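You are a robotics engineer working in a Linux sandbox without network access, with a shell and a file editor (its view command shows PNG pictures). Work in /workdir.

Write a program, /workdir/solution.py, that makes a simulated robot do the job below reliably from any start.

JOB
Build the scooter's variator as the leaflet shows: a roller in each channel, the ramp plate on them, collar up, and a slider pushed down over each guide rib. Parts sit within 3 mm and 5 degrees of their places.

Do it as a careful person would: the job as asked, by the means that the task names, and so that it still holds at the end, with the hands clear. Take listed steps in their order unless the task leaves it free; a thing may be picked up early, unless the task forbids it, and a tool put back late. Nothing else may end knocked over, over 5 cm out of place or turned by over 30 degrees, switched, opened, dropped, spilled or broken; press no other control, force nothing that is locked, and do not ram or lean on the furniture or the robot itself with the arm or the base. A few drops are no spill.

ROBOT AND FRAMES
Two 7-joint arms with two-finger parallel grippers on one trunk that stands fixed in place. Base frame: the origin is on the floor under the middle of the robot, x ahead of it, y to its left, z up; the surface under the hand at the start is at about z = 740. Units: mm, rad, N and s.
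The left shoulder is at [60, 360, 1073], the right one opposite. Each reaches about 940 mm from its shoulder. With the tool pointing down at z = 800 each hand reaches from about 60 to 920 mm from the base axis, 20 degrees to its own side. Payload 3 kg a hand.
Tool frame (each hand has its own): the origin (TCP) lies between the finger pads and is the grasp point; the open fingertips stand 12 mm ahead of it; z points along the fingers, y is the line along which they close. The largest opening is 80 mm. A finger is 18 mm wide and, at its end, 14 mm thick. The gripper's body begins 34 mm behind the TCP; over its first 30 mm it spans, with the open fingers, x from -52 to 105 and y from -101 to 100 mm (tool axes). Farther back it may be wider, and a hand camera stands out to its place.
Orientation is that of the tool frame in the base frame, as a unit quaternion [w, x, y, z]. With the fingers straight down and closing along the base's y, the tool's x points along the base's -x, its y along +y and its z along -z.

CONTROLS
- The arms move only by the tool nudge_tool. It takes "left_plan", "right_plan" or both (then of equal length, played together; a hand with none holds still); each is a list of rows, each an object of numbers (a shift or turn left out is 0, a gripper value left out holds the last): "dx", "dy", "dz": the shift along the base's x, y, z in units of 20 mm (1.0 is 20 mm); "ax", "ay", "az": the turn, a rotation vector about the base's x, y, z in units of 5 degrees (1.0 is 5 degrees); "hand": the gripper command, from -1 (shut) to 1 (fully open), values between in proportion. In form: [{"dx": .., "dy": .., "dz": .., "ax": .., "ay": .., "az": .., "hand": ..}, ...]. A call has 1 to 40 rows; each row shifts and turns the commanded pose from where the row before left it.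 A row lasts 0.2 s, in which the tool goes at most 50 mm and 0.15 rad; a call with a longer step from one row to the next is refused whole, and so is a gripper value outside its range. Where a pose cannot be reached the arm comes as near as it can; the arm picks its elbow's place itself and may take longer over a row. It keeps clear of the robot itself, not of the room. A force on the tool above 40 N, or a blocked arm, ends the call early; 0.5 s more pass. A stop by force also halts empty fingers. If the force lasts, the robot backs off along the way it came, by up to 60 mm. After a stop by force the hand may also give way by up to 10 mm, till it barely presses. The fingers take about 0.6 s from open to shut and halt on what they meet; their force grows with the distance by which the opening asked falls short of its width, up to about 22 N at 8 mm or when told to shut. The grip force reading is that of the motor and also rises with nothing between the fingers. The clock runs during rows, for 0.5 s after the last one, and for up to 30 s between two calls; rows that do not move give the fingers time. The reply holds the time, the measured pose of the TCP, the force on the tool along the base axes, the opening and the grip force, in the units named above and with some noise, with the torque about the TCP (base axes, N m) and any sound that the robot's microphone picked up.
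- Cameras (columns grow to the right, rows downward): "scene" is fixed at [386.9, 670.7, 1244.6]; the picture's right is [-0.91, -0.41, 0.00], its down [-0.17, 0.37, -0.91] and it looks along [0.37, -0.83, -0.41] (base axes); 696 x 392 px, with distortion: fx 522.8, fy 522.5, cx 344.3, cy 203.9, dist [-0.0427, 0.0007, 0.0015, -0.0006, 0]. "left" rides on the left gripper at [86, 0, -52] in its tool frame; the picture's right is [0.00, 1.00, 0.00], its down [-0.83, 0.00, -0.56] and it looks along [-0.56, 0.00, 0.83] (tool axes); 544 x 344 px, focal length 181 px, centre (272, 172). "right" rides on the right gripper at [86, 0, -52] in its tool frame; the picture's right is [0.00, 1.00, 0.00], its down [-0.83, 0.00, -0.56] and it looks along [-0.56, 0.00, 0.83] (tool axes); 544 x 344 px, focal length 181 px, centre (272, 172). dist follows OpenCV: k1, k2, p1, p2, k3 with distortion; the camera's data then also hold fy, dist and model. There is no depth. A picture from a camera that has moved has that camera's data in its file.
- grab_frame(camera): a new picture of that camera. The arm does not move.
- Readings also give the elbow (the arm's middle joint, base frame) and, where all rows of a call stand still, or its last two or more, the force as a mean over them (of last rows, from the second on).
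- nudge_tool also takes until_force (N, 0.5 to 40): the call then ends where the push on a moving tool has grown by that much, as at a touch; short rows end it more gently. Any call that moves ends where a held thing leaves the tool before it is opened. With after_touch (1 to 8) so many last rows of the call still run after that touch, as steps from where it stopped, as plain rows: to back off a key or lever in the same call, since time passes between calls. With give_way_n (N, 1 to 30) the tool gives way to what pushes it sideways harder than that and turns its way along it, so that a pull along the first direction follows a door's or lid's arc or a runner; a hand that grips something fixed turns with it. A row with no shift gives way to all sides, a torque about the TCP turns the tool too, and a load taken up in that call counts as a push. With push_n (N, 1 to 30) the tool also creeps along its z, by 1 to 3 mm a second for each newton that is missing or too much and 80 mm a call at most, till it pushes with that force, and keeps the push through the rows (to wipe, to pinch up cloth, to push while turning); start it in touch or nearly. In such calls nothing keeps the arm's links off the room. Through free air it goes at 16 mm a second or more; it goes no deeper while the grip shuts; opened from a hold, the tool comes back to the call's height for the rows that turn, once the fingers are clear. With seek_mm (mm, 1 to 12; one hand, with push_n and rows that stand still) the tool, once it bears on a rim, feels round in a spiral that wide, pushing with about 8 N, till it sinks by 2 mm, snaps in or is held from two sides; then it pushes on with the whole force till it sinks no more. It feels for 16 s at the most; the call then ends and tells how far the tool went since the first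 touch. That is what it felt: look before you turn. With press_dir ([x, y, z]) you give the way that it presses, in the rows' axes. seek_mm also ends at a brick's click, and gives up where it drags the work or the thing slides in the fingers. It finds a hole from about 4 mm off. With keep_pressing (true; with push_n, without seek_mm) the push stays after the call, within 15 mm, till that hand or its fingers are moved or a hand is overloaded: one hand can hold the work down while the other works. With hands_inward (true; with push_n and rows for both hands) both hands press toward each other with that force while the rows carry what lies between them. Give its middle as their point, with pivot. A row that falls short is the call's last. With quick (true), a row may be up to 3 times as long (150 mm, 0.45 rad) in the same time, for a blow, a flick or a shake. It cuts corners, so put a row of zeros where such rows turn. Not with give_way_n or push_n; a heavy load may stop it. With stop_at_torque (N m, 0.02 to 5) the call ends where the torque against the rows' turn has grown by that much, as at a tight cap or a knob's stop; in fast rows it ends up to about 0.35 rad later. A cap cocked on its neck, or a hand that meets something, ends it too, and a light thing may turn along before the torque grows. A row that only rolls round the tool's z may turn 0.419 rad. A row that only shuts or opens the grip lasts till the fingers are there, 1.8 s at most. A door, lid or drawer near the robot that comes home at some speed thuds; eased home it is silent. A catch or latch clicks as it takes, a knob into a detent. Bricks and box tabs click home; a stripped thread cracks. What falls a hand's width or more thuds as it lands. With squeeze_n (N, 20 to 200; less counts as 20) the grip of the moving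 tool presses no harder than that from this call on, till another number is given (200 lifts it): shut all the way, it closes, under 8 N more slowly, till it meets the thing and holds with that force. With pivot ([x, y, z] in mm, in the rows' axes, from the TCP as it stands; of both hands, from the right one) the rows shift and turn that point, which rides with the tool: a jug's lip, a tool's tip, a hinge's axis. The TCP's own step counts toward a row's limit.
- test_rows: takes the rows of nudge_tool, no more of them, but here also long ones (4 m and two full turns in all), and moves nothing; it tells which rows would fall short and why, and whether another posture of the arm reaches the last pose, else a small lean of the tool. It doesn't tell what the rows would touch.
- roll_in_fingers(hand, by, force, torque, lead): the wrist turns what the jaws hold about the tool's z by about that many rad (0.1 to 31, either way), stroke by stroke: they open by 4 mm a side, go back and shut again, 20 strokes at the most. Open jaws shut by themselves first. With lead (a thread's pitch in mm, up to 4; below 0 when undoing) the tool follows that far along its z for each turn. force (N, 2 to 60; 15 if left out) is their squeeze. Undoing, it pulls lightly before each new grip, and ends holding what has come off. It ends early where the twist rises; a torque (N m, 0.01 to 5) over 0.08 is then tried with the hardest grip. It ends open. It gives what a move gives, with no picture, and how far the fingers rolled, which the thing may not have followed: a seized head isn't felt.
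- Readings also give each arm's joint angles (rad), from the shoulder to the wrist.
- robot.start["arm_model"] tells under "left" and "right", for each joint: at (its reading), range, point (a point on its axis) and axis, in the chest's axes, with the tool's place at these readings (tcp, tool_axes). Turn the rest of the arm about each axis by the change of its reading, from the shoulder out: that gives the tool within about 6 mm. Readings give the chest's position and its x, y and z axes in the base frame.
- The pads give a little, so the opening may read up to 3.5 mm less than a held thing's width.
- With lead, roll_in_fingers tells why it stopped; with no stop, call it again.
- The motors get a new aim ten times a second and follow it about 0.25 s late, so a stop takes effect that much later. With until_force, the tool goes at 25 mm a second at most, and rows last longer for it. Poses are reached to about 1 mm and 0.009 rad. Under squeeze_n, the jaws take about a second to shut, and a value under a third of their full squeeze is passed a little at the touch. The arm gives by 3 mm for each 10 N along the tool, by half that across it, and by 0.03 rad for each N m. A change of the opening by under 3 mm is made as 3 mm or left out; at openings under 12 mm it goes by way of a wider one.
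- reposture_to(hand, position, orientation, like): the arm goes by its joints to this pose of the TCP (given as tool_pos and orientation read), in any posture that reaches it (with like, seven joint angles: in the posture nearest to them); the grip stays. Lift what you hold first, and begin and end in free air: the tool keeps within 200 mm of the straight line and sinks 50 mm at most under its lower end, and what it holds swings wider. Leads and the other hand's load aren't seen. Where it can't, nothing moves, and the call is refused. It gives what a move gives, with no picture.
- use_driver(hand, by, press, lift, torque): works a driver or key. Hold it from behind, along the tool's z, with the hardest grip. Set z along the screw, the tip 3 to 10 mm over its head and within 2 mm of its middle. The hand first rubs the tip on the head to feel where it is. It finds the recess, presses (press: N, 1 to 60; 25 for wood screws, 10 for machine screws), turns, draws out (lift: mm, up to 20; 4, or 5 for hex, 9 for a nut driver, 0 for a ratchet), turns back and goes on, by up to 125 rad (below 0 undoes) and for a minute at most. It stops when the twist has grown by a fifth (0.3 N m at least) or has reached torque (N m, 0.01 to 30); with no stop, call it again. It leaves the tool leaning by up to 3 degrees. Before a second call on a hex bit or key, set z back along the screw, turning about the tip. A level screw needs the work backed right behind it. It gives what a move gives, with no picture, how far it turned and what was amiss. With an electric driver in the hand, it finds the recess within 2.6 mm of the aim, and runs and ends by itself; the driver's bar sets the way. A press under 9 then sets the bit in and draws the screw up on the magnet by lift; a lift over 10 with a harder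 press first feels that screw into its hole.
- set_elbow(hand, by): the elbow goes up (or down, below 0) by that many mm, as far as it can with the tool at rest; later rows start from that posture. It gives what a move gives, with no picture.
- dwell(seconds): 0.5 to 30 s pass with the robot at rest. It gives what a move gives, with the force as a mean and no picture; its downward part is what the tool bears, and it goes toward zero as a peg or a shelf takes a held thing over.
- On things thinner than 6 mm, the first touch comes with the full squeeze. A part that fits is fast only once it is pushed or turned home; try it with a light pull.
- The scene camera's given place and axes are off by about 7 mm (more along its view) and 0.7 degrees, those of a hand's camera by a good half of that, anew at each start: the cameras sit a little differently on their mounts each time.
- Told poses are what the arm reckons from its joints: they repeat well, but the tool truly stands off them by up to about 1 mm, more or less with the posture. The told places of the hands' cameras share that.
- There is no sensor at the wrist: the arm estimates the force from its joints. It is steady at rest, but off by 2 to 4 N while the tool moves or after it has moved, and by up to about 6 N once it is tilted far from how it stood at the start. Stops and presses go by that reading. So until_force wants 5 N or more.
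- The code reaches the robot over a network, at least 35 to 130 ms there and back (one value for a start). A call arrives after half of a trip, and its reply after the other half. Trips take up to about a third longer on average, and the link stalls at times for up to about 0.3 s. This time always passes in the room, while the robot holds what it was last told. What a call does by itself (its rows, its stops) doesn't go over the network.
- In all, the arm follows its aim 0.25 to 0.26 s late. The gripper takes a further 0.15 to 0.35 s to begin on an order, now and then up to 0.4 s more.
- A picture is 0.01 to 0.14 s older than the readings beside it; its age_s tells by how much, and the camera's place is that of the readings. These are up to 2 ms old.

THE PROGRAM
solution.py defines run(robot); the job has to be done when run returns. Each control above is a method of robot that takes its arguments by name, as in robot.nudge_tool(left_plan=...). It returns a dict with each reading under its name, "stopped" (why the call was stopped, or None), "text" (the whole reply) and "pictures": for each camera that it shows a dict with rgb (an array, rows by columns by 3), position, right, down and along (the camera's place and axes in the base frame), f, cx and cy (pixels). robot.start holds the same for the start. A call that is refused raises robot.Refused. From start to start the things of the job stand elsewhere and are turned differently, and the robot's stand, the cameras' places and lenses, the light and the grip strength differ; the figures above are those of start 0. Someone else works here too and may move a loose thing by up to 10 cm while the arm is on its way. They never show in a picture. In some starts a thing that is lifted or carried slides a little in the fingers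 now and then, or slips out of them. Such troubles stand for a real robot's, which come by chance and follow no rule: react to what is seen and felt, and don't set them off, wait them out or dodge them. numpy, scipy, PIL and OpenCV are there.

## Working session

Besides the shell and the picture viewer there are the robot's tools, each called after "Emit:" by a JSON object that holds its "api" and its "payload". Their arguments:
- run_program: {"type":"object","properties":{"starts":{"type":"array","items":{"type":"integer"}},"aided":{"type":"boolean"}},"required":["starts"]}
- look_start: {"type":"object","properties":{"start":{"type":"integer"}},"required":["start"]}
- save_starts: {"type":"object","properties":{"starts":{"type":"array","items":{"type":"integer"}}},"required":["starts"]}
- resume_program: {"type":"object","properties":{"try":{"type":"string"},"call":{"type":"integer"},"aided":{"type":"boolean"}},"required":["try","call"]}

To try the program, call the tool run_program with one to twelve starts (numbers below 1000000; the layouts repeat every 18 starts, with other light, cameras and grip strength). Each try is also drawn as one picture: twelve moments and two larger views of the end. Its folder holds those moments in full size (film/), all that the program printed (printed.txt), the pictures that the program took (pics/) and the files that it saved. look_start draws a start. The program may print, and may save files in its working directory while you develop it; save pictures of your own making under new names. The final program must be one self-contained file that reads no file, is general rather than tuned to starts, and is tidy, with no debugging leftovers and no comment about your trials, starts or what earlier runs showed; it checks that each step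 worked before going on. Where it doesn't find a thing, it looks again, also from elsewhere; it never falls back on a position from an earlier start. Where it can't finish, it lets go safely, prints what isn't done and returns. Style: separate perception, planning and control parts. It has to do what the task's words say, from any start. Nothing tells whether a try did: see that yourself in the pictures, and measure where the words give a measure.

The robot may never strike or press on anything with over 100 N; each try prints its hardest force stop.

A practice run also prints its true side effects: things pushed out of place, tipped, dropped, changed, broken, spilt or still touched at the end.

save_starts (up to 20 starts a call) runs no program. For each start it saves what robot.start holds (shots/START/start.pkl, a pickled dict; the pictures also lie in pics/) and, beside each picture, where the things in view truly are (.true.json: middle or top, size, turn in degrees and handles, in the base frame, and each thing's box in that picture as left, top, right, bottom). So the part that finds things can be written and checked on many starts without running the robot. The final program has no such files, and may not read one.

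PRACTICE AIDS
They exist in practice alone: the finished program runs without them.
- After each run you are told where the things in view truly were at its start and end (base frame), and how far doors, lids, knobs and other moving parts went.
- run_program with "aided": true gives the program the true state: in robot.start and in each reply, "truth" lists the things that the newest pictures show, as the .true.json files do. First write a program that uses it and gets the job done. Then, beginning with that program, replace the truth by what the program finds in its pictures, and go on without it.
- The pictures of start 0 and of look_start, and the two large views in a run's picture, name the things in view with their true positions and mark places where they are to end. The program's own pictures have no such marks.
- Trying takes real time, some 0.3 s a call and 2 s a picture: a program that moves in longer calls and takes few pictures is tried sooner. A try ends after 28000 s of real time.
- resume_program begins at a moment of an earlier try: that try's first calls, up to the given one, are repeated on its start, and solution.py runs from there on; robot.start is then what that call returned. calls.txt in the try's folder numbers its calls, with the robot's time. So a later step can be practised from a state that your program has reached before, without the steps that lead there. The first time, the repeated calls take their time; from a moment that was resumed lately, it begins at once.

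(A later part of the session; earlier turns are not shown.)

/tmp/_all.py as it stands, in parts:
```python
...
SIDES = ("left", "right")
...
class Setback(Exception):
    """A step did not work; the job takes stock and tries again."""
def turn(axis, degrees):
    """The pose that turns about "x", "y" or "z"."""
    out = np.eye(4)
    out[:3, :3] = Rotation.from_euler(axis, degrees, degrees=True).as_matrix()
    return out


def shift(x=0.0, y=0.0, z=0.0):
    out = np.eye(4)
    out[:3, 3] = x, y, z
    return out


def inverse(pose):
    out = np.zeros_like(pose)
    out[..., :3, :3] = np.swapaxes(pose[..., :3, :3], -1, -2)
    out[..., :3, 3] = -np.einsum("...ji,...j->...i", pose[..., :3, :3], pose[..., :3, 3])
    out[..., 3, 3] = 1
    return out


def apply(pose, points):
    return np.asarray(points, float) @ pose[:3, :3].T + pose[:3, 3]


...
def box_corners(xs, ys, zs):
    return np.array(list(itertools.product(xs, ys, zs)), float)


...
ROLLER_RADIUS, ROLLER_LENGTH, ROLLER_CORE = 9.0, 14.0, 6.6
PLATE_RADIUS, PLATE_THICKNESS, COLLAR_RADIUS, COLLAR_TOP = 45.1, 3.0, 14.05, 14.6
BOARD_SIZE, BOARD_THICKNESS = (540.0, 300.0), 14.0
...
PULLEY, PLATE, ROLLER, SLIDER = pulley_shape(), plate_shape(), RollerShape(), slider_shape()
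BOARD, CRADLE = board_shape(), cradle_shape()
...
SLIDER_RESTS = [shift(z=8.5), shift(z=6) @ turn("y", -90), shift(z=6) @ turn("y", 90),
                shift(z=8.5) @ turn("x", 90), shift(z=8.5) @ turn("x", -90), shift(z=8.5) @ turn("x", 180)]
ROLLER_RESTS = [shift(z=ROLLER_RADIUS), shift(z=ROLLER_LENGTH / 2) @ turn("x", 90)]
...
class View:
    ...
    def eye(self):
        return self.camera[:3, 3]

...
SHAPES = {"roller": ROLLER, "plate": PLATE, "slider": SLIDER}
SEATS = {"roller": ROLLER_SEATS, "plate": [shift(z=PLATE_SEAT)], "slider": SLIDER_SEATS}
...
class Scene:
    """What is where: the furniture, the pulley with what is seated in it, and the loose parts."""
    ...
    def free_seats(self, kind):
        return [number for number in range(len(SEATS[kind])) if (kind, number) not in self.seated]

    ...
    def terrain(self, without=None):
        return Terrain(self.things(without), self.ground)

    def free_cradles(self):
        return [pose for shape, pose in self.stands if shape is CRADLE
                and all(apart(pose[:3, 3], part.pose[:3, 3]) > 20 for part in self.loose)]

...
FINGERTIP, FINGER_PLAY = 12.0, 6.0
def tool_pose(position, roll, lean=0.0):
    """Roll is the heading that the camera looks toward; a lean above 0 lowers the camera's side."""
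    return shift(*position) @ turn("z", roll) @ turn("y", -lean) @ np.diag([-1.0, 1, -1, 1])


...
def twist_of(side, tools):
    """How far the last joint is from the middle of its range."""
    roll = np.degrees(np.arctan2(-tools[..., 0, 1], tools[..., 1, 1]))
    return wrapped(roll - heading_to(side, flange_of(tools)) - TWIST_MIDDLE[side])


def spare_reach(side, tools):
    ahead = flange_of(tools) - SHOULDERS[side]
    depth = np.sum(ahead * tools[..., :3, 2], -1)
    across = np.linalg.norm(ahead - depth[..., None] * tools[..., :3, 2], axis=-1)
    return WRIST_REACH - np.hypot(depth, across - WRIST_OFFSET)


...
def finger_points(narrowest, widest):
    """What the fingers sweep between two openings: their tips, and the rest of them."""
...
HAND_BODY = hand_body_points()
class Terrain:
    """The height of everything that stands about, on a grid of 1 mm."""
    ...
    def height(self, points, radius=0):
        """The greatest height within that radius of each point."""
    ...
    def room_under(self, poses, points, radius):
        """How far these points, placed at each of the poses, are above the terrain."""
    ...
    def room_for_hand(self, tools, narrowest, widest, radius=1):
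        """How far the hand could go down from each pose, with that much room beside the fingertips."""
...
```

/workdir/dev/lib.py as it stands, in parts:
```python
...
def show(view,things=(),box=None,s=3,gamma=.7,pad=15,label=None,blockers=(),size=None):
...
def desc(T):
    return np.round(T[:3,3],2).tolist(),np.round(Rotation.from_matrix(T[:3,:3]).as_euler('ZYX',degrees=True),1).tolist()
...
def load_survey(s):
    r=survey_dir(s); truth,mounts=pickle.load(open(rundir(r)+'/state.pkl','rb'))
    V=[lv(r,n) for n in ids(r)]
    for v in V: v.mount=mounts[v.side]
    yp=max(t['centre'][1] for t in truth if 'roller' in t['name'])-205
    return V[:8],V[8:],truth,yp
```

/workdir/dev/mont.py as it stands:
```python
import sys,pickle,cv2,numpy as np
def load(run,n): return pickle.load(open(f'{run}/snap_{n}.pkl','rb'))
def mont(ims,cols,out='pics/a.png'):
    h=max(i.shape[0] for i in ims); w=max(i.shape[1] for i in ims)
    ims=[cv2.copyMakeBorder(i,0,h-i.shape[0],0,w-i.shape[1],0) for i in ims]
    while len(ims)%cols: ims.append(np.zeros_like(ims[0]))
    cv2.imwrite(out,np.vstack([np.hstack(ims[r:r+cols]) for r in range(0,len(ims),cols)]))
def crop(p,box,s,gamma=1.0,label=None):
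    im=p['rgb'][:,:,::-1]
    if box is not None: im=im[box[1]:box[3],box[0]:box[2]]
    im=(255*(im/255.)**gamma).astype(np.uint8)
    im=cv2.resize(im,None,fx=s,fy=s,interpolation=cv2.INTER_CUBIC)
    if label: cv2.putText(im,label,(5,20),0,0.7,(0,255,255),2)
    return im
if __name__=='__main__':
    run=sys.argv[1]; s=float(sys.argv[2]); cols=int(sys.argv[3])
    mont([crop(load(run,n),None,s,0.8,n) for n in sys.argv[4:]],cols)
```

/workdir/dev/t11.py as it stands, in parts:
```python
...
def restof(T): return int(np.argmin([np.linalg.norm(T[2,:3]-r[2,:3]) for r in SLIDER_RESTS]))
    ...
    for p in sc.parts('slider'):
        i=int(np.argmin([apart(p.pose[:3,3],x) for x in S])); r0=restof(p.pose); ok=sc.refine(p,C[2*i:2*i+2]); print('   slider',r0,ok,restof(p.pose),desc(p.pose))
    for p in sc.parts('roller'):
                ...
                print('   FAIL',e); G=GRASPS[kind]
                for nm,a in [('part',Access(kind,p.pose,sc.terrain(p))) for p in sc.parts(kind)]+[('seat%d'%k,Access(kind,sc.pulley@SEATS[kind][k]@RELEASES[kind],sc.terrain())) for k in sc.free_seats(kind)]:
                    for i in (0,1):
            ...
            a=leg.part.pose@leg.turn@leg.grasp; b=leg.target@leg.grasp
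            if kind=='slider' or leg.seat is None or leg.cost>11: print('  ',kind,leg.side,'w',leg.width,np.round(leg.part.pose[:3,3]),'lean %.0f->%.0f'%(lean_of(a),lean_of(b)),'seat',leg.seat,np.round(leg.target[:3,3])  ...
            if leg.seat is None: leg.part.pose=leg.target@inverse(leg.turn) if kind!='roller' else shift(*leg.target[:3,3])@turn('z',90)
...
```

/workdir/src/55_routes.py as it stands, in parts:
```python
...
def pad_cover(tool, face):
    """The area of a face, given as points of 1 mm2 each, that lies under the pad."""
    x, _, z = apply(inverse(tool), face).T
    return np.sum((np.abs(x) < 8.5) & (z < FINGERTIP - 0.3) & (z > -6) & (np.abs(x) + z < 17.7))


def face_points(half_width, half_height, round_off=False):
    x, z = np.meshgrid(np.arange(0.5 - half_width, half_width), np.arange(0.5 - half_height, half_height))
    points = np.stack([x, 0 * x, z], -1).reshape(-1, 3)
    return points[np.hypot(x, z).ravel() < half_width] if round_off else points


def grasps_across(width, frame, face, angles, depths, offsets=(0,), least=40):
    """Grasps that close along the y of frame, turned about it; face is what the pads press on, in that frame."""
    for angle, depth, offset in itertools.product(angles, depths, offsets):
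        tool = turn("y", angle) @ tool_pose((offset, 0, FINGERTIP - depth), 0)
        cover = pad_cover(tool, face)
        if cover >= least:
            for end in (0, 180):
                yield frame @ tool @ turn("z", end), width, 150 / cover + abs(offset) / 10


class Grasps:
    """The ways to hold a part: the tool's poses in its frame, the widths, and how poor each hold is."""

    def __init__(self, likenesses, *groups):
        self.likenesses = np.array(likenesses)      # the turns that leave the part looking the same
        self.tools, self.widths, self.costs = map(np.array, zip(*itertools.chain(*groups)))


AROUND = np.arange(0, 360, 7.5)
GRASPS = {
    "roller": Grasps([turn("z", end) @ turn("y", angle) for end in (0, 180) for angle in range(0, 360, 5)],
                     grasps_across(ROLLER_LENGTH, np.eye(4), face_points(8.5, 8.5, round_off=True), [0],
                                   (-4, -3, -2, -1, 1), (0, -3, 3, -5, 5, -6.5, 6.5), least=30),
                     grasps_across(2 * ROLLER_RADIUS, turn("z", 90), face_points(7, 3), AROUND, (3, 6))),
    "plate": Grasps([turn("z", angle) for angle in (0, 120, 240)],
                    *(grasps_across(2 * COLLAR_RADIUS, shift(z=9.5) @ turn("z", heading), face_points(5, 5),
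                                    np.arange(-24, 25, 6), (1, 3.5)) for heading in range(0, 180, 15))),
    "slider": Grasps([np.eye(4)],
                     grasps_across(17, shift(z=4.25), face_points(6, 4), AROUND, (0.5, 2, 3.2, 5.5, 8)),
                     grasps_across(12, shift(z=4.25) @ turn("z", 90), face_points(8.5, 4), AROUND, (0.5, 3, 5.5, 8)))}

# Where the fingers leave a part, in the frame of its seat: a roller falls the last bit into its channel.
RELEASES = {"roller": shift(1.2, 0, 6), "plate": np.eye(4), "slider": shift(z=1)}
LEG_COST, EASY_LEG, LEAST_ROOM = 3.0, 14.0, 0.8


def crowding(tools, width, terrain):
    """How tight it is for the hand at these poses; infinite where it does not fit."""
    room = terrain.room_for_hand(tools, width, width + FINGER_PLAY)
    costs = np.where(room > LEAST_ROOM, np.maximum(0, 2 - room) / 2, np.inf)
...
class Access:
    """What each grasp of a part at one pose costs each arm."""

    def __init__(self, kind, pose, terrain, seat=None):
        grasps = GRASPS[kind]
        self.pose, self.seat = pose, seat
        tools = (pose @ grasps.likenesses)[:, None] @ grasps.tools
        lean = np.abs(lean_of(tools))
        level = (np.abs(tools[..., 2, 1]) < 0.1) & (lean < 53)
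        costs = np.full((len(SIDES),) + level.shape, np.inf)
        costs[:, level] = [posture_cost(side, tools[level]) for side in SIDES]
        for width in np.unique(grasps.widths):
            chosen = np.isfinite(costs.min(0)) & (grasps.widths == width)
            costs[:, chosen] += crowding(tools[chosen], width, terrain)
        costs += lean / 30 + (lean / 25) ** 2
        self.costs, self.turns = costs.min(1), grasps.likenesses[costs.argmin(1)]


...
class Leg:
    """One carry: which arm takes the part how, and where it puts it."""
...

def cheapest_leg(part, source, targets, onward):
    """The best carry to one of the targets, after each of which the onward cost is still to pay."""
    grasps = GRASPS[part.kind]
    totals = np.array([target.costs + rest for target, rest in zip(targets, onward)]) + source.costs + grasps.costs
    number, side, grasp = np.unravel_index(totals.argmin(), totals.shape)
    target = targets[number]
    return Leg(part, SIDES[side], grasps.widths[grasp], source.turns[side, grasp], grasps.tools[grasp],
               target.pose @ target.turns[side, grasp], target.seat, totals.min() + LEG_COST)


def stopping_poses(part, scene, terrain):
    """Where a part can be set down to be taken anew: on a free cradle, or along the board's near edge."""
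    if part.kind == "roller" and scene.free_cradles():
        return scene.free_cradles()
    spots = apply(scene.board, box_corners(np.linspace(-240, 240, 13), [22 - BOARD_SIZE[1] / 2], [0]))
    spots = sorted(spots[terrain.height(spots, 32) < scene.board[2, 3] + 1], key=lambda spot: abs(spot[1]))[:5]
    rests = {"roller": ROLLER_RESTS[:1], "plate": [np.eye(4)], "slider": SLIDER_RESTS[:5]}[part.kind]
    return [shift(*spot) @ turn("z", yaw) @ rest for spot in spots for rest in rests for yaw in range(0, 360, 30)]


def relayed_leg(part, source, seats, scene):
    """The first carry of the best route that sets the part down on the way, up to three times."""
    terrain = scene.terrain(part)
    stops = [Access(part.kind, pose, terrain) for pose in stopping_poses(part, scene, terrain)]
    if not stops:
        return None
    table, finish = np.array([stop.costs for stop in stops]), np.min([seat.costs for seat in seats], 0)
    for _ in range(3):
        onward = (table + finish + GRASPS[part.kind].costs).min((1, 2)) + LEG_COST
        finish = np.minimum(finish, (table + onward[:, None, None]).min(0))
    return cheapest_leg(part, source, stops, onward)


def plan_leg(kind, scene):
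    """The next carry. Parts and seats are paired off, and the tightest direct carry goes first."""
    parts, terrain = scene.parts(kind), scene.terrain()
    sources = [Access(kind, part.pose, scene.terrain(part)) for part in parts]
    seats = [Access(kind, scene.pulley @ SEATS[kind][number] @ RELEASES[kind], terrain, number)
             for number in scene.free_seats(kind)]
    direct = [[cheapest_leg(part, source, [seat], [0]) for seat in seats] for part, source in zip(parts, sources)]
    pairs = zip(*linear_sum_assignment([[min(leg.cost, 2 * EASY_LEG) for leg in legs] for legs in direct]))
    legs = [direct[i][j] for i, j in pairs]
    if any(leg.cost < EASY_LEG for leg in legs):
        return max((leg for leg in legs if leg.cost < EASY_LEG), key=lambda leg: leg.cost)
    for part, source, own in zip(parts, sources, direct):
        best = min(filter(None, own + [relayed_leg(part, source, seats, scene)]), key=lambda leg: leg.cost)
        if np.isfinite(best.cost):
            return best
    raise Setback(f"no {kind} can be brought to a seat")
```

View /workdir/pics/a.png

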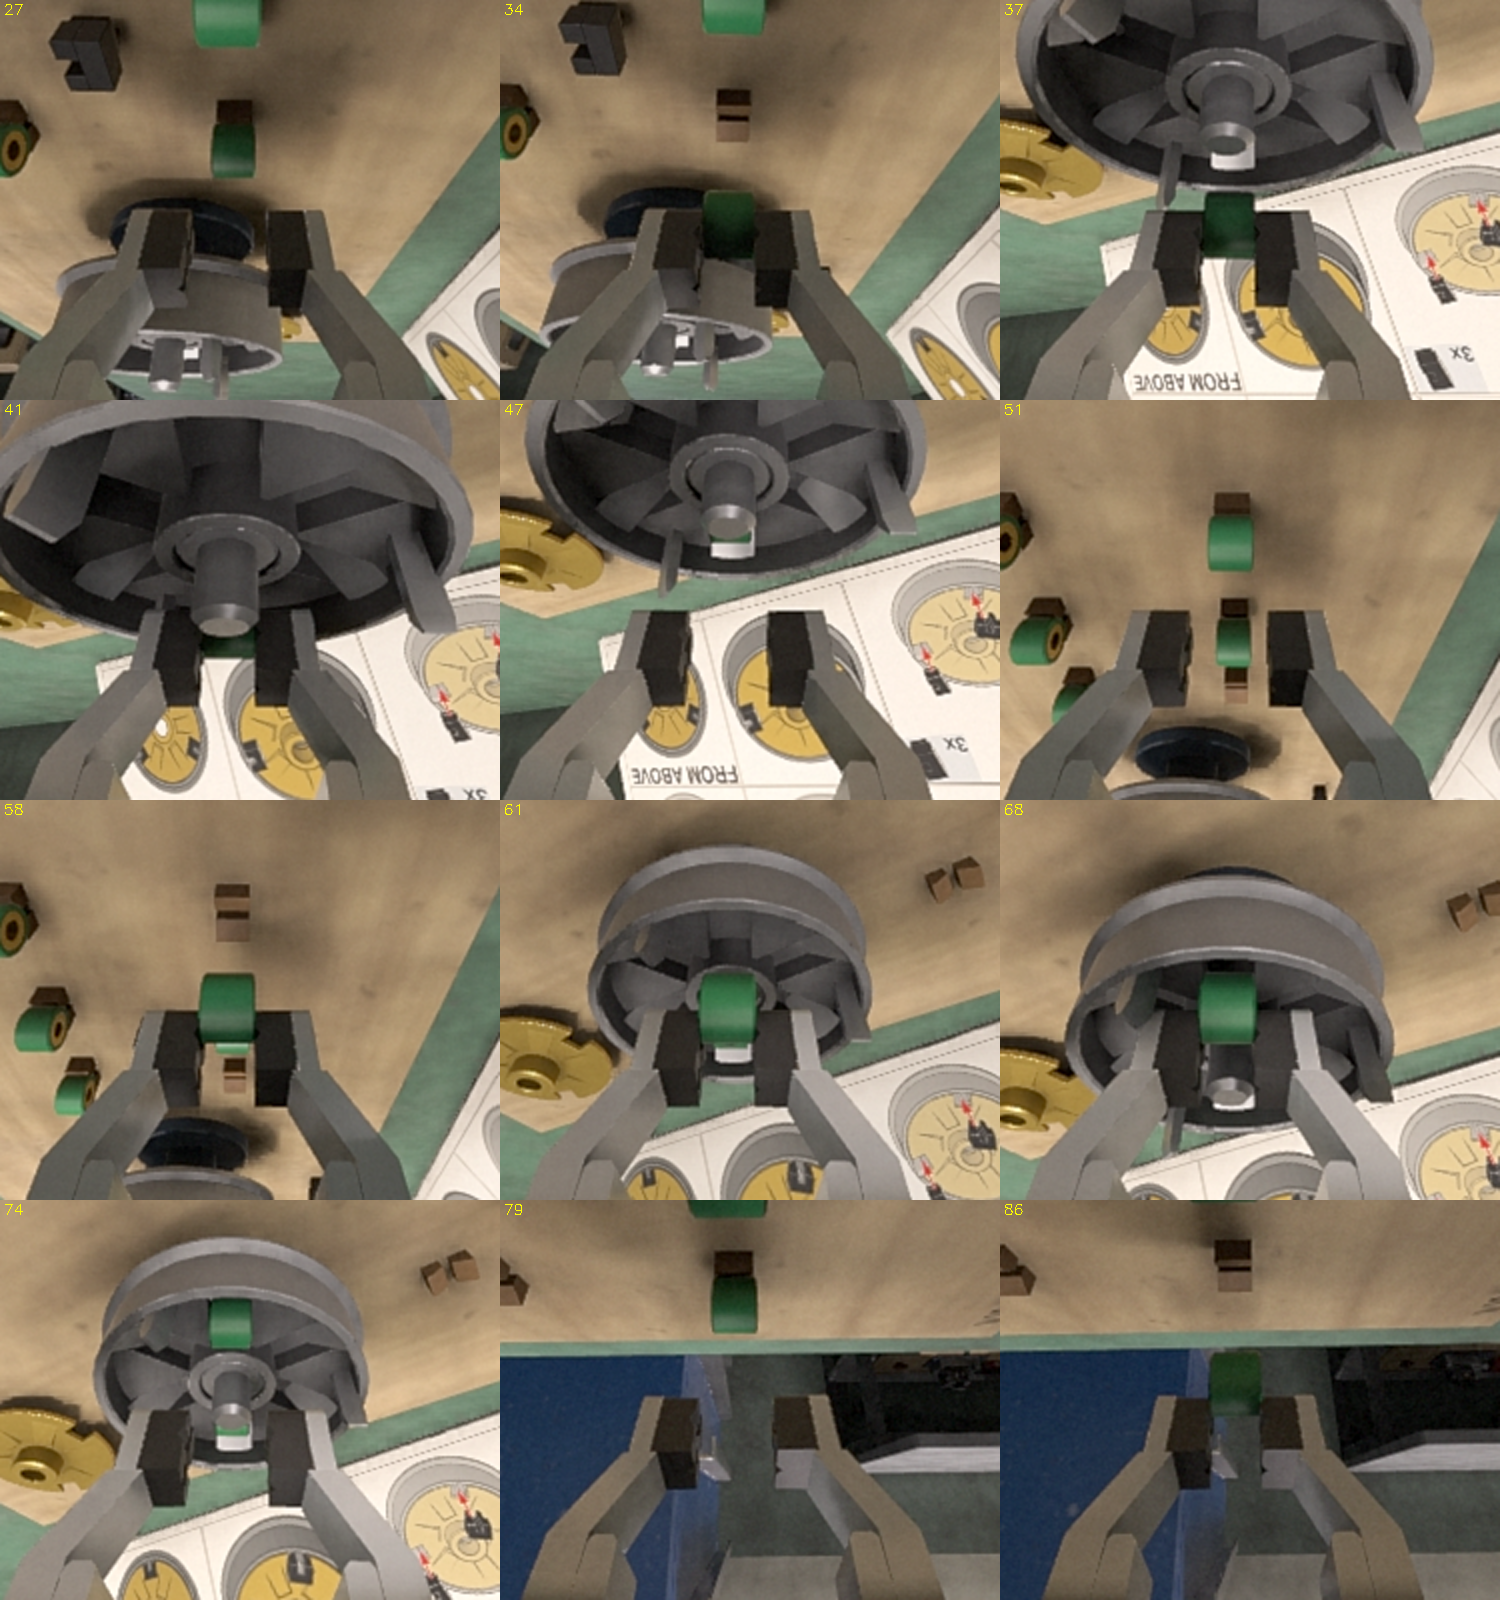

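```bash
cd /workdir; python - <<'EOF'
p='src/55_routes.py'; s=open(p).read()
s=s.replace('''def grasps_across(width, frame, face, angles, depths, offsets=(0,), least=40):
    """Grasps that close along the y of frame, turned about it; face is what the pads press on, in that frame."""
    for angle, depth, offset in itertools.product(angles, depths, offsets):
        tool = turn("y", angle) @ tool_pose((offset, 0, FINGERTIP - depth), 0)
        cover = pad_cover(tool, face)
        if cover >= least:
''','''def grasps_across(width, frame, face, angles, depths, offsets=(0,)):
    """Grasps that close along the y of frame, turned about it; face is what the pads press on, in that frame."""
    for angle, depth, offset in itertools.product(angles, depths, offsets):
        tool = turn("y", angle) @ tool_pose((offset, 0, FINGERTIP - depth), 0)
        cover = pad_cover(tool, face)
        if cover >= min(38, 0.7 * len(face)):
''')
s=s.replace('''    """The ways to hold a part: the tool's poses in its frame, the widths, and how poor each hold is."""

    def __init__(self, likenesses, *groups):
        self.likenesses = np.array(likenesses)      # the turns that leave the part looking the same
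        self.tools, self.widths, self.costs = map(np.array, zip(*itertools.chain(*groups)))
''','''    """The ways to hold a part: the tool's poses in its frame, the widths, and how poor each hold is."""

    def __init__(self, likenesses, seating, *others):
        self.likenesses = np.array(likenesses)      # the turns that leave the part looking the same
        seating = list(seating)
        self.tools, self.widths, self.costs = map(np.array, zip(*itertools.chain(seating, *others)))
        self.seating = np.arange(len(self.tools)) < len(seating)
''')
old=s[s.index('GRASPS = {'):s.index('LEG_COST, EASY_LEG')]
new='''GRASPS = {
    "roller": Grasps([turn("z", end) @ turn("y", angle) for end in (0, 180) for angle in range(0, 360, 5)],
                     grasps_across(ROLLER_LENGTH, np.eye(4), face_points(8.5, 8.5, round_off=True), [0],
                                   (-4, -3, -2, -1, 0, 1), (0, -3.5, 3.5, -5, 5, -6.5, 6.5)),
                     grasps_across(2 * ROLLER_RADIUS, turn("z", 90), face_points(7, 3), AROUND, (3, 6))),
    "plate": Grasps([turn("z", angle) for angle in (0, 120, 240)],
                    (grasp for heading in range(0, 180, 15) for grasp in grasps_across(
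                        2 * COLLAR_RADIUS, shift(z=9.5) @ turn("z", heading), face_points(5, 5),
                        np.arange(-24, 25, 6), (1, 3.5)))),
    "slider": Grasps([np.eye(4)],
                     grasps_across(17, shift(z=4.25), face_points(6, 4), AROUND, (0.5, 2, 3.2, 5.5, 8), (0, -4, 4)),
                     grasps_across(12, shift(z=4.25) @ turn("z", 90), face_points(8.5, 4), AROUND, (0.5, 3, 5.5, 8)),
                     grasps_across(17, shift(1.7) @ turn("x", 90), face_points(4, 4), AROUND, (3, 5), (0, -4.5, 4.5)),
                     *(grasps_across(20.7, shift(z=4.25) @ turn("z", heading), face_points(2, 4), AROUND, (4, 7))
                       for heading in (-35.4, 35.4)))}

# Where the fingers may leave a part, in the frame of its seat, and at what cost: a roller falls the last bit.
RELEASES = {"roller": [(shift(1.2, 0, 6), 0), (shift(1.2, 0, 7), 0.6), (shift(1.2, 0, 8.2), 2)],
            "plate": [(np.eye(4), 0)], "slider": [(shift(z=0.5), 0)]}
'''
s=s.replace(old,new)
s=s.replace('''        level = (np.abs(tools[..., 2, 1]) < 0.1) & (lean < 53)
''','''        level = (np.abs(tools[..., 2, 1]) < 0.1) & (lean < 53) & (grasps.seating | (seat is None))
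''')
s=s.replace("def __init__(self, kind, pose, terrain, seat=None):","def __init__(self, kind, pose, terrain, seat=None, extra=0.0):").replace("costs += lean / 30 + (lean / 25) ** 2","costs += extra + lean / 30 + (lean / 25) ** 2")
old=s[s.index('def cheapest_leg'):s.index('def stopping_poses')]
new='''def cheapest_leg(part, source, targets, onward=0.0):
    """The best carry to one of the targets, after each of which the onward cost is still to pay."""
    grasps = GRASPS[part.kind]
    totals = np.array([target.costs for target in targets]) + np.reshape(onward, (-1, 1, 1)) + source.costs + grasps.costs
    number, side, grasp = np.unravel_index(totals.argmin(), totals.shape)
    target = targets[number]
    return Leg(part, SIDES[side], grasps.widths[grasp], source.turns[side, grasp], grasps.tools[grasp],
               target.pose @ target.turns[side, grasp], target.seat, totals.min() + LEG_COST)


'''
s=s.replace(old,new)
s=s.replace('''    seats = [Access(kind, scene.pulley @ SEATS[kind][number] @ RELEASES[kind], terrain, number)
             for number in scene.free_seats(kind)]
    direct = [[cheapest_leg(part, source, [seat], [0]) for seat in seats] for part, source in zip(parts, sources)]
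''','''    seats = [[Access(kind, scene.pulley @ SEATS[kind][number] @ release, terrain, number, extra)
              for release, extra in RELEASES[kind]] for number in scene.free_seats(kind)]
    direct = [[cheapest_leg(part, source, seat) for seat in seats] for part, source in zip(parts, sources)]
''').replace("relayed_leg(part, source, seats, scene)]), key","relayed_leg(part, source, sum(seats, []), scene)]), key")
open(p,'w').write(s)
p='dev/t11.py'; s=open(p).read()
s=s.replace("RELEASES[kind],sc.terrain())","RELEASES[kind][-1][0],sc.terrain(),k)").replace("if kind=='slider' or leg.seat is None or leg.cost>11:","if leg.seat is None or leg.cost>11:").replace("print('   slider',r0,ok,restof(p.pose),desc(p.pose))","(r0 or restof(p.pose) or not ok) and print('   slider',r0,ok,restof(p.pose),desc(p.pose))")
open(p,'w').write(s)
EOF
cd dev; (timeout 560 python -u t11.py 0 1 2 3 4 5 6 7 8 > /tmp/a.txt 2>&1 & timeout 560 python -u t11.py 9 10 11 12 13 14 15 16 17 > /tmp/b.txt 2>&1; wait); cat /tmp/a.txt /tmp/b.txt | cut -c1-220
```

```text
== 0 yp -50.0 [6, 1, 3] 7 8.8s
   roller left w 14.0 [799. 155. 768.] lean -0->10 seat 0  cost 11.3 1.5s
   roller right w 14.0 [719. 155. 768.] lean 25->-0 seat 2  cost 11.6 0.7s
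   slider left w 12.0 [762.  84. 763.] lean -0->-0 seat None [616. -10. 762.] cost 9.2 7.6s
== 1 yp 0.0 [6, 1, 3] 7 8.3s
   slider 0 False 0 ([635.14, -150.31, 763.11], [-41.1, 0.0, 0.0])
   roller left w 14.0 [719.  95. 768.] lean -0->-10 seat 4  cost 11.3 1.8s
   slider left w 12.0 [886. 160. 763.] lean 23->22 seat None [616.  -1. 763.] cost 14.0 6.8s
== 2 yp -50.0 [6, 1, 3] 7 9.2s
   slider 0 False 0 ([760.23, 112.16, 761.18], [-14.5, -0.0, 0.0])
   slider 4 True 0 ([798.54, -318.4, 762.27], [-16.1, 0.0, -0.0])
   roller left w 14.0 [799.  45. 768.] lean 10->-25 seat 5  cost 12.1 1.9s
   roller right w 14.0 [719. 155. 768.] lean 25->0 seat 4  cost 12.0 1.7s
   roller left w 14.0 [799. 100. 768.] lean -0->-0 seat None [719.  45. 768.] cost 14.6 1.1s
== 3 yp -50.0 [6, 1, 3] 7 8.4s
   roller right w 14.0 [719. 155. 768.] lean 25->-0 seat 2  cost 11.6 0.8s
== 4 yp 50.0 [6, 1, 3] 7 8.7s
   slider right w 12.0 [771. -21. 762.] lean 15->15 seat None [616.  10. 763.] cost 13.5 7.2s
== 5 yp 50.0 [6, 1, 3] 7 8.6s
<sys>:0: UserWarning: Gimbal lock detected. Setting third angle to zero since it is not possible to uniquely determine all angles.
   slider 1 True 1 ([760.3, -248.13, 746.57], [129.2, -90.0, 0.0])
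   slider right w 17.0 [ 760. -248.  747.] lean -0->-0 seat None [617.  11. 760.] cost 26.3 7.5s
   slider left w 17.0 [617.  11. 760.] lean 45->-45 seat None [617.  11. 762.] cost 21.2 7.3s
== 6 yp -50.0 [6, 1, 3] 5 9.2s
   roller right w 14.0 [719. 155. 768.] lean 25->5 seat 4  cost 12.9 1.4s
== 7 yp -50.0 [6, 1, 3] 7 9.4s
   slider 1 True 1 ([574.39, -68.22, 746.33], [-4.0, -90.0, 0.0])
   roller left w 14.0 [799.  45. 768.] lean 10->-30 seat 5  cost 11.9 2.3s
   roller right w 14.0 [719. 155. 768.] lean 25->-0 seat 4  cost 12.0 2.0s
   roller left w 14.0 [799. 155. 768.] lean -0->10 seat 0  cost 11.6 1.6s
   slider right w 17.0 [574. -68. 746.] lean 45->-45 seat None [616. -11. 763.] cost 21.2 7.8s
== 8 yp -150.0 [6, 1, 3] 6 10.0s
   slider 4 True 4 ([564.38, -406.65, 748.68], [108.4, 0.0, -90.0])
   roller left w 14.0 [799.  55. 768.] lean 5->40 seat 4  cost 12.7 2.4s
   roller right w 14.0 [799.   0. 768.] lean -40->-5 seat 5  cost 14.9 1.0s
   slider right w 12.0 [ 564. -407.  749.] lean 45->-45 seat None [615.  10. 761.] cost 19.0 9.0s
== 9 yp 0.0 [6, 1, 3] 7 8.9s
   roller left w 14.0 [799. 205. 768.] lean -0->-10 seat 4  cost 11.3 1.6s
== 10 yp 0.0 [6, 1, 3] 7 10.1s
<sys>:0: UserWarning: Gimbal lock detected. Setting third angle to zero since it is not possible to uniquely determine all angles.
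   slider 4 True 2 ([884.01, -43.3, 760.49], [143.4, 90.0, 0.0])
   roller left w 14.0 [799. 205. 768.] lean -0->5 seat 3  cost 11.3 0.7s
   FAIL no roller can be brought to a seat
       part [719.  95. 768.] left 68 [(14, -90, 0)]
       part [719.  95. 768.] right 0 []
       seat4 [793. -14. 807.] left 0 []
       seat4 [793. -14. 807.] right 4 [(14, -30, 5), (14, 150, -5)]
   FAIL no slider can be brought to a seat
       part [884. -43. 760.] left 0 []
       part [884. -43. 760.] right 0 []
       seat0 [788.  33. 811.] left 48 [(17, -120, -30), (17, -120, -23), (17, -120, -15), (17, -120, -8), (17, -120, 0), (17, 60, 0), (17, 60, 8), (17, 60, 15), (17, 60, 23), (17, 60, 30)]
       seat0 [788.  33. 811.] right 14 [(17, 60, 15), (17, 60, 23), (17, 60, 30)]
== 11 yp -50.0 [6, 1, 3] 7 8.3s
   roller left w 14.0 [799.  45. 768.] lean 5->-10 seat 2  cost 11.5 1.6s
   FAIL no slider can be brought to a seat
       part [860. -20. 762.] left 0 []
       part [860. -20. 762.] right 0 []
       seat0 [788. -17. 811.] left 0 []
       seat0 [788. -17. 811.] right 21 [(17, 60, 7), (17, 60, 15), (17, 60, 22), (17, 60, 30)]
== 12 yp -50.0 [6, 1, 3] 7 8.4s
   roller left w 14.0 [799.  45. 768.] lean 10->35 seat 5  cost 11.3 2.0s
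   roller right w 14.0 [719. 155. 768.] lean 25->-0 seat 2  cost 11.6 1.3s
   slider left w 17.0 [867.  69. 763.] lean 30->30 seat 2  cost 11.4 0.3s
== 13 yp -100.0 [6, 1, 3] 7 9.1s
   slider 2 True 2 ([908.12, -230.89, 746.21], [18.8, 90.0, 0.0])
   roller left w 14.0 [799.  -5. 768.] lean 25->-25 seat 4  cost 13.8 2.1s
   roller left w 14.0 [799.  50. 768.] lean 10->-0 seat None [719.  50. 768.] cost 14.8 1.0s
   slider right w 17.0 [ 908. -231.  746.] lean -30->-30 seat None [616.  20. 760.] cost 33.7 7.4s
   slider right w 17.0 [616.  20. 760.] lean -45->45 seat None [616.  20. 762.] cost 20.3 7.6s
== 14 yp 0.0 [6, 1, 3] 7 8.5s
== 15 yp -150.0 [6, 1, 3] 7 8.8s
   roller right w 14.0 [799.   0. 768.] lean -40->0 seat 0  cost 12.3 2.2s
   roller left w 14.0 [799.  55. 768.] lean 5->40 seat 4  cost 12.0 1.8s
   roller right w 14.0 [799. -55. 768.] lean 5->-0 seat 5  cost 11.4 1.5s
== 16 yp 50.0 [6, 1, 3] 7 8.9s
   FAIL no slider can be brought to a seat
       part [869.  42. 763.] left 0 []
       part [869.  42. 763.] right 0 []
       seat2 [788.  17. 811.] left 21 [(17, -60, 8), (17, -60, 15), (17, -60, 23), (17, -60, 30)]
       seat2 [788.  17. 811.] right 0 []
== 17 yp -50.0 [6, 1, 3] 7 9.1s
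   slider 3 True 3 ([585.76, 21.57, 749.53], [175.2, 0.0, 90.0])
   roller right w 14.0 [719. 155. 768.] lean 25->-0 seat 2  cost 11.6 1.8s
   roller left w 14.0 [799. 100. 768.] lean -0->-0 seat None [719.  45. 768.] cost 15.0 1.1s
   slider right w 12.0 [638. -16. 763.] lean 0->-0 seat None [616. -10. 763.] cost 9.2 8.9s
   slider left w 17.0 [586.  22. 750.] lean 0->0 seat None [616. -10. 763.] cost 26.0 8.0s
   slider right w 12.0 [616. -10. 763.] lean -45->45 seat None [617.  30. 763.] cost 20.2 8.5s
```

```bash
cd /workdir; python - <<'EOF'
p='src/55_routes.py'; s=open(p).read()
s=s.replace('''class Grasps:
''','''def corner_grasps(shape, rest):
    """Grasps from any side of a part that rests this way; they serve only to fetch it from a tight place."""
    for heading in (15, 30, 45, 60, 75, 105, 120, 135, 150, 165):
        frame = inverse(rest) @ turn("z", heading)
        _, y, z = apply(inverse(frame), np.vstack(shape.corners)).T
        frame = frame @ shift(0, (y.min() + y.max()) / 2, z.max() - 5)
        yield from grasps_across(np.ceil(np.ptp(y)), frame, face_points(2, 3), np.arange(-45, 46, 7.5), (4,))


class Grasps:
''')
s=s.replace('''                     *(grasps_across(20.7, shift(z=4.25) @ turn("z", heading), face_points(2, 4), AROUND, (4, 7))
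                       for heading in (-35.4, 35.4)))}''','''                     *(corner_grasps(SLIDER, rest) for rest in SLIDER_RESTS))}''')
old=s[s.index('def stopping_poses'):s.index('def relayed_leg')]
new='''def stopping_poses(part, scene, terrain):
    """Where a part can be set down to be taken anew, and at what cost: near the board's edge, or on a cradle."""
    spots = apply(scene.board, box_corners(np.linspace(-240, 240, 13), [22 - BOARD_SIZE[1] / 2], [0]))
    spots = sorted(spots[terrain.height(spots, 32) < scene.board[2, 3] + 1], key=lambda spot: abs(spot[1]))[:4]
    if part.kind == "roller":
        return [(pose, 0) for pose in scene.free_cradles()] + [
            (shift(*spot) @ turn("z", yaw) @ ROLLER_RESTS[0], 3) for spot in spots for yaw in range(0, 180, 30)]
    rests = SLIDER_RESTS[:5] if part.kind == "slider" else [np.eye(4)]
    return [(shift(*spot) @ turn("z", yaw) @ rest, 0) for spot in spots for rest in rests for yaw in range(0, 360, 30)]


'''
s=s.replace(old,new)
s=s.replace("stops = [Access(part.kind, pose, terrain) for pose in stopping_poses(part, scene, terrain)]","stops = [Access(part.kind, pose, terrain, None, extra) for pose, extra in stopping_poses(part, scene, terrain)]")
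old=s[s.index('def plan_leg'):]
new='''def seat_accesses(kind, number, scene, terrain):
    return [Access(kind, scene.pulley @ SEATS[kind][number] @ release, terrain, number, extra)
            for release, extra in RELEASES[kind]]


def cost_if_last(leg, source, scene):
    """What that carry would cost with all the other seats filled."""
    kind = leg.part.kind
    others = [(SHAPES[kind], scene.pulley @ seat) for number, seat in enumerate(SEATS[kind]) if number != leg.seat]
    return cheapest_leg(leg.part, source, seat_accesses(kind, leg.seat, scene, Terrain(others, scene.terrain()))).cost


def plan_leg(kind, scene):
    """The next carry. Parts and seats are paired off, and the pair that can least wait goes first."""
    parts, terrain = scene.parts(kind), scene.terrain()
    sources = [Access(kind, part.pose, scene.terrain(part)) for part in parts]
    seats = [seat_accesses(kind, number, scene, terrain) for number in scene.free_seats(kind)]
    direct = [[cheapest_leg(part, source, seat) for seat in seats] for part, source in zip(parts, sources)]
    pairs = zip(*linear_sum_assignment([[min(leg.cost, 2 * EASY_LEG) for leg in legs] for legs in direct]))
    easy = [(direct[i][j], sources[i]) for i, j in pairs if direct[i][j].cost < EASY_LEG]
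    if easy:
        return max(easy, key=lambda pair: (cost_if_last(*pair, scene), pair[0].cost))[0]
    for part, source, own in zip(parts, sources, direct):
        best = min(filter(None, own + [relayed_leg(part, source, sum(seats, []), scene)]), key=lambda leg: leg.cost)
        if np.isfinite(best.cost):
            return best
    raise Setback(f"no {kind} can be brought to a seat")
'''
s=s.replace(old,new)
open(p,'w').write(s)
EOF
cd dev; (timeout 560 python -u t11.py 10 11 16 > /tmp/a.txt 2>&1 & timeout 560 python -u t11.py 0 2 17 > /tmp/b.txt 2>&1; wait); cat /tmp/a.txt /tmp/b.txt | cut -c1-220
python - <<'EOF'
from lib import *
V,C,truth,yp=load_survey(10)
print([t for t in truth if 'slider' in t['name']])
mont([show(v,[],None,1.4) for v in C[2:]],2,'../pics/a.png')
EOF
```

```text
== 10 yp 0.0 [6, 1, 3] 7 11.0s
<sys>:0: UserWarning: Gimbal lock detected. Setting third angle to zero since it is not possible to uniquely determine all angles.
   slider 4 True 2 ([884.01, -43.3, 760.49], [143.4, 90.0, 0.0])
   roller left w 14.0 [799. 205. 768.] lean -0->5 seat 3  cost 11.3 3.4s
   roller left w 14.0 [719.  95. 768.] lean -0->-5 seat 5  cost 11.3 2.5s
   FAIL no slider can be brought to a seat
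       part [884. -43. 760.] left 0 []
       part [884. -43. 760.] right 0 []
       seat0 [788.  33. 811.] left 48 [(17, -120, -30), (17, -120, -23), (17, -120, -15), (17, -120, -8), (17, -120, 0), (17, 60, 0), (17, 60, 8), (17, 60, 15), (17, 60, 23), (17, 60, 30)]
       seat0 [788.  33. 811.] right 14 [(17, 60, 15), (17, 60, 23), (17, 60, 30)]
== 11 yp -50.0 [6, 1, 3] 7 10.4s
   roller left w 14.0 [799.  45. 768.] lean 5->-10 seat 2  cost 11.5 2.7s
   FAIL no slider can be brought to a seat
       part [860. -20. 762.] left 0 []
       part [860. -20. 762.] right 0 []
       seat0 [788. -17. 811.] left 0 []
       seat0 [788. -17. 811.] right 21 [(17, 60, 7), (17, 60, 15), (17, 60, 22), (17, 60, 30)]
== 16 yp 50.0 [6, 1, 3] 7 10.2s
   FAIL no slider can be brought to a seat
       part [869.  42. 763.] left 0 []
       part [869.  42. 763.] right 0 []
       seat2 [788.  17. 811.] left 21 [(17, -60, 8), (17, -60, 15), (17, -60, 23), (17, -60, 30)]
       seat2 [788.  17. 811.] right 0 []
== 0 yp -50.0 [6, 1, 3] 7 9.2s
   slider left w 12.0 [762.  84. 763.] lean -0->-0 seat None [616. -10. 762.] cost 9.2 11.5s
== 2 yp -50.0 [6, 1, 3] 7 11.9s
   slider 0 False 0 ([760.23, 112.16, 761.18], [-14.5, -0.0, 0.0])
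   slider 4 True 0 ([798.54, -318.4, 762.27], [-16.1, 0.0, -0.0])
   roller left w 14.0 [799.  45. 768.] lean 10->-25 seat 5  cost 12.1 4.3s
   roller left w 14.0 [799. 100. 768.] lean -0->40 seat 3  cost 11.7 3.6s
   roller right w 14.0 [719. 155. 768.] lean 25->-0 seat 2  cost 11.6 2.9s
== 17 yp -50.0 [6, 1, 3] 7 10.3s
   slider 3 True 3 ([585.76, 21.57, 749.53], [175.2, 0.0, 90.0])
   roller left w 14.0 [799. 100. 768.] lean -0->-0 seat None [719.  45. 768.] cost 15.0 7.1s
   slider right w 12.0 [638. -16. 763.] lean 0->-0 seat None [616. -10. 763.] cost 9.2 10.8s
   slider left w 17.0 [586.  22. 750.] lean 0->0 seat None [616. -10. 763.] cost 26.0 10.8s
   slider right w 12.0 [616. -10. 763.] lean -45->45 seat None [617.  30. 763.] cost 20.2 10.9s
[{'name': 'guide slider', 'centre': [765.0, 72.0, 762.0], 'size': [12.0, 17.0, 17.0], 'yaw': -124.0, 'tilt': 0, 'foot_top_z': [754.0, 771.0]}, {'name': 'guide slider', 'centre': [667.0, -119.0, 762.0], 'size': [12.0, 17.0, 17.0], 'yaw': -172.0, 'tilt': 0, 'foot_top_z': [754.0, 771.0]}, {'name': 'guide slider', 'centre': [887.0, -46.0, 762.0], 'size': [12.0, 17.0, 17.0], 'yaw': -33.0, 'tilt': 0, 'foot_top_z': [754.0, 771.0]}]
```

View /workdir/pics/a.png

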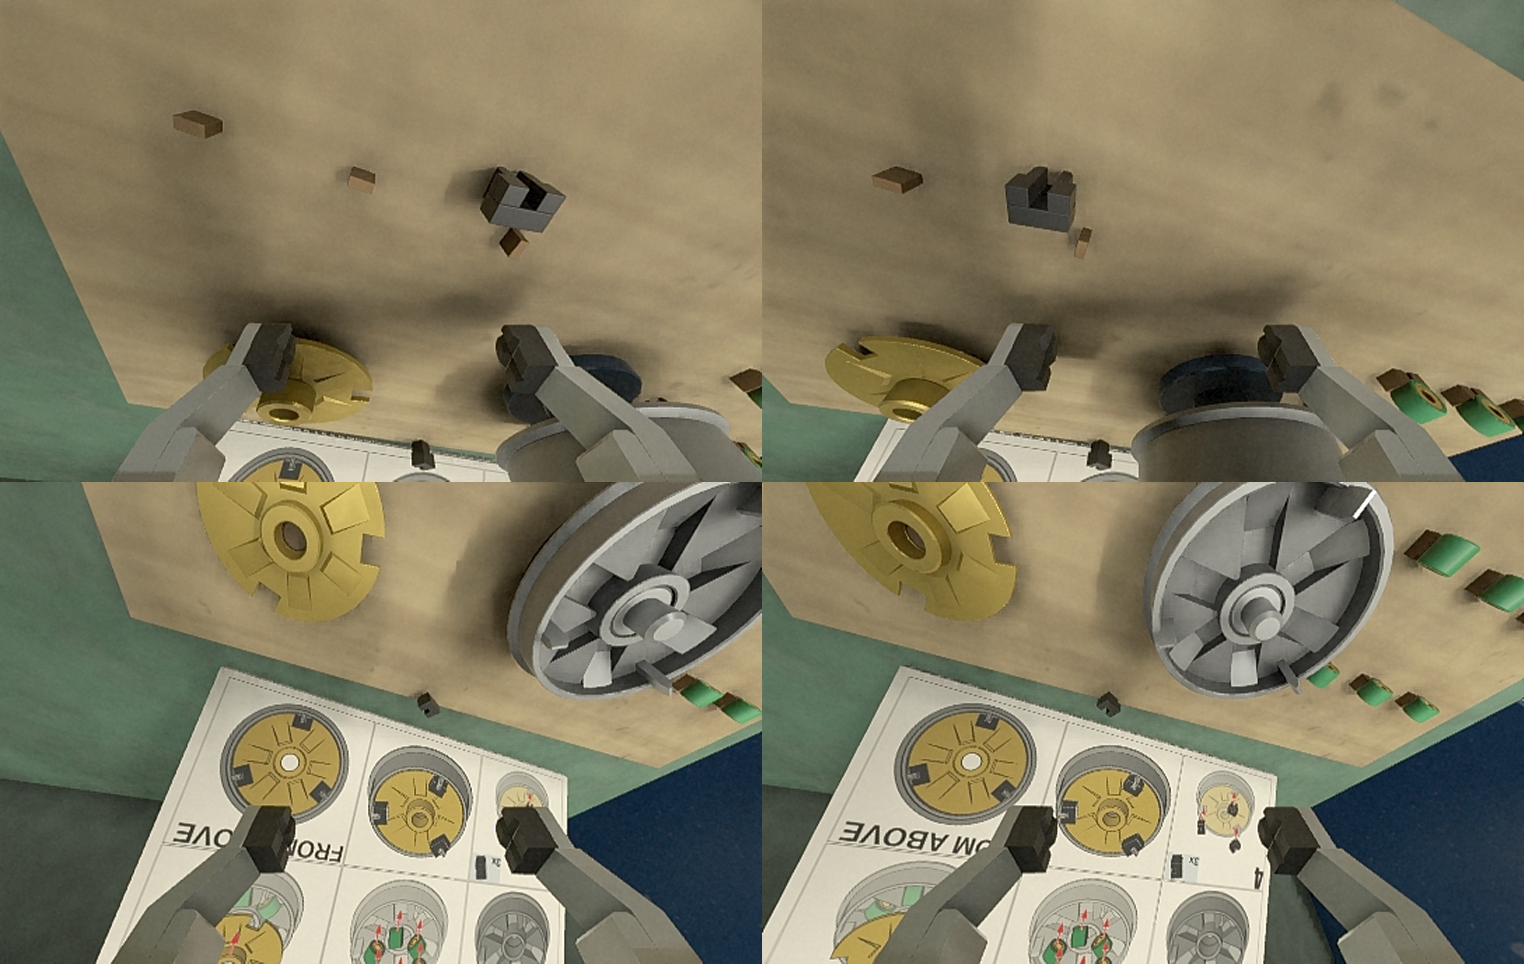

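```bash
cd /workdir/dev; cat > t13.py <<'EOF'
from lib import *
for s,p in ((10,(887,-46)),(11,(860,-20)),(16,(869,42))):
    V,C,truth,yp=load_survey(s); sc=Scene(V)
    ter=Terrain([(PULLEY,sc.pulley),(PLATE,sc.pulley@SEATS['plate'][0])]+[(CRADLE,shift(x,yp+y,768)@turn('z',90)) for x in (719,799) for y in (95,150,205)],sc.ground)
    L=[x for x in truth if 'leaflet' in x['name']][0]; print(s,yp,L['centre'],L['yaw'],[t['yaw'] for t in truth if 'slider' in t['name'] and abs(t['centre'][0]-p[0])<3])
    Q=[(az,le,sp) for az in range(0,360,10) for le in range(0,80,5) for sp in range(0,360,10)]
    T=np.array([shift(*p,754+11)@turn('z',az)@turn('y',-le)@turn('z',sp)@np.diag([-1.,1,-1,1])@shift(z=-7) for az,le,sp in Q]); Q=np.array(Q)
    for side in SIDES:
        ok=spare_reach(side,T)>3; room=np.full(len(T),-99.); room[ok]=ter.room_for_hand(T[ok],17,24)
        ok&=room>0; idx=np.nonzero(ok)[0]; tilt=np.degrees(np.arcsin(np.abs(T[idx,2,1])))
        print(' ',side,len(idx))
        for i in idx[np.argsort(tilt)][:14]: print('     az %d lean %d spin %d'%tuple(Q[i]),'tilt %.0f'%np.degrees(np.arcsin(abs(T[i,2,1]))),'spare %.0f room %.1f twist %.0f'%(spare_reach(side,T[i]),room[i],twist_of(side,T[i])))
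EOF
python t13.py
```

```text
10 0.0 [1035.0, -17.0, 873.0] -94.0 [-33.0]
  left 0
  right 0
11 -50.0 [1048.0, -17.0, 873.0] -83.0 [-97.0]
  left 0
  right 0
16 50.0 [1059.0, 76.0, 873.0] -101.0 [-125.0]
  left 0
  right 0
```

```bash
cd /workdir/dev; cat > t13.py <<'EOF'
from lib import *
def clearance(ter,T,pts):
    out=np.full(len(T),-9.)
    alive=np.ones(len(T),bool)
    for r in (0,2,4,6,8,12):
        alive[alive]=ter.room_under(T[alive],pts,r)>0.5*r
        out[alive]=r
    return out
for s,p in ((10,(887,-46)),(11,(860,-20)),(16,(869,42))):
    V,C,truth,yp=load_survey(s); sc=Scene(V)
    ter=Terrain([(PULLEY,sc.pulley)]+[(CRADLE,shift(x,yp+y,768)@turn('z',90)) for x in (719,799) for y in (95,150,205)],sc.ground)
    L=[x for x in truth if 'leaflet' in x['name']][0]; print(s,yp,L['centre'],L['yaw'],[t['yaw'] for t in truth if 'slider' in t['name'] and abs(t['centre'][0]-p[0])<3])
    Q=[(az,le,sp,off) for az in range(-90,91,10) for le in range(10,70,5) for sp in range(0,360,10) for off in (-28,0,28)]
    T=np.array([shift(*p,754+14)@turn('z',az)@turn('y',-le)@turn('z',sp)@np.diag([-1.,1,-1,1])@shift(0,off,-10) for az,le,sp,off in Q]); Q=np.array(Q)
    for side in SIDES:
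      for off in (0,1):
        ok=(spare_reach(side,T)>3)&((Q[:,3]!=0)==off); idx=np.nonzero(ok)[0]
        fr=ter.room_under(T[idx],np.vstack(finger_points(17,80 if off else 24)),0); idx=idx[fr>0]
        c=clearance(ter,T[idx],HAND_BODY); tilt=np.degrees(np.arcsin(np.abs(T[idx,2,1])))
        print(' ',side,'offset' if off else 'centred',(c>=0).sum())
        for j in np.argsort(-c+tilt/10)[:5]:
            i=idx[j]
            if c[j]>=0: print('     az %d lean %d spin %d off %d'%tuple(Q[i]),'tilt %.0f'%tilt[j],'spare %.0f clear %.0f twist %.0f'%(spare_reach(side,T[i]),c[j],twist_of(side,T[i])))
EOF
python t13.py
```

```text
10 0.0 [1035.0, -17.0, 873.0] -94.0 [-33.0]
  left centred 0
  left offset 0
  right centred 14
     az 40 lean 35 spin 150 off 0 tilt 17 spare 5 clear 12 twist 132
     az 50 lean 40 spin 150 off 0 tilt 19 spare 5 clear 8 twist 145
     az 40 lean 40 spin 150 off 0 tilt 19 spare 11 clear 8 twist 134
     az 30 lean 35 spin 160 off 0 tilt 11 spare 8 clear 6 twist 129
     az 30 lean 35 spin 150 off 0 tilt 17 spare 8 clear 6 twist 120
  right offset 27
     az 10 lean 30 spin 170 off 28 tilt 5 spare 8 clear 12 twist 116
     az 0 lean 30 spin 180 off 28 tilt 0 spare 6 clear 8 twist 113
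     az 0 lean 30 spin 170 off 28 tilt 5 spare 10 clear 8 twist 104
     az 60 lean 40 spin 150 off -28 tilt 19 spare 6 clear 8 twist 155
     az 60 lean 40 spin 330 off 28 tilt 19 spare 6 clear 8 twist -25
11 -50.0 [1048.0, -17.0, 873.0] -83.0 [-97.0]
  left centred 0
  left offset 0
  right centred 0
  right offset 0
16 50.0 [1059.0, 76.0, 873.0] -101.0 [-125.0]
  left centred 0
  left offset 0
  right centred 0
  right offset 0
```

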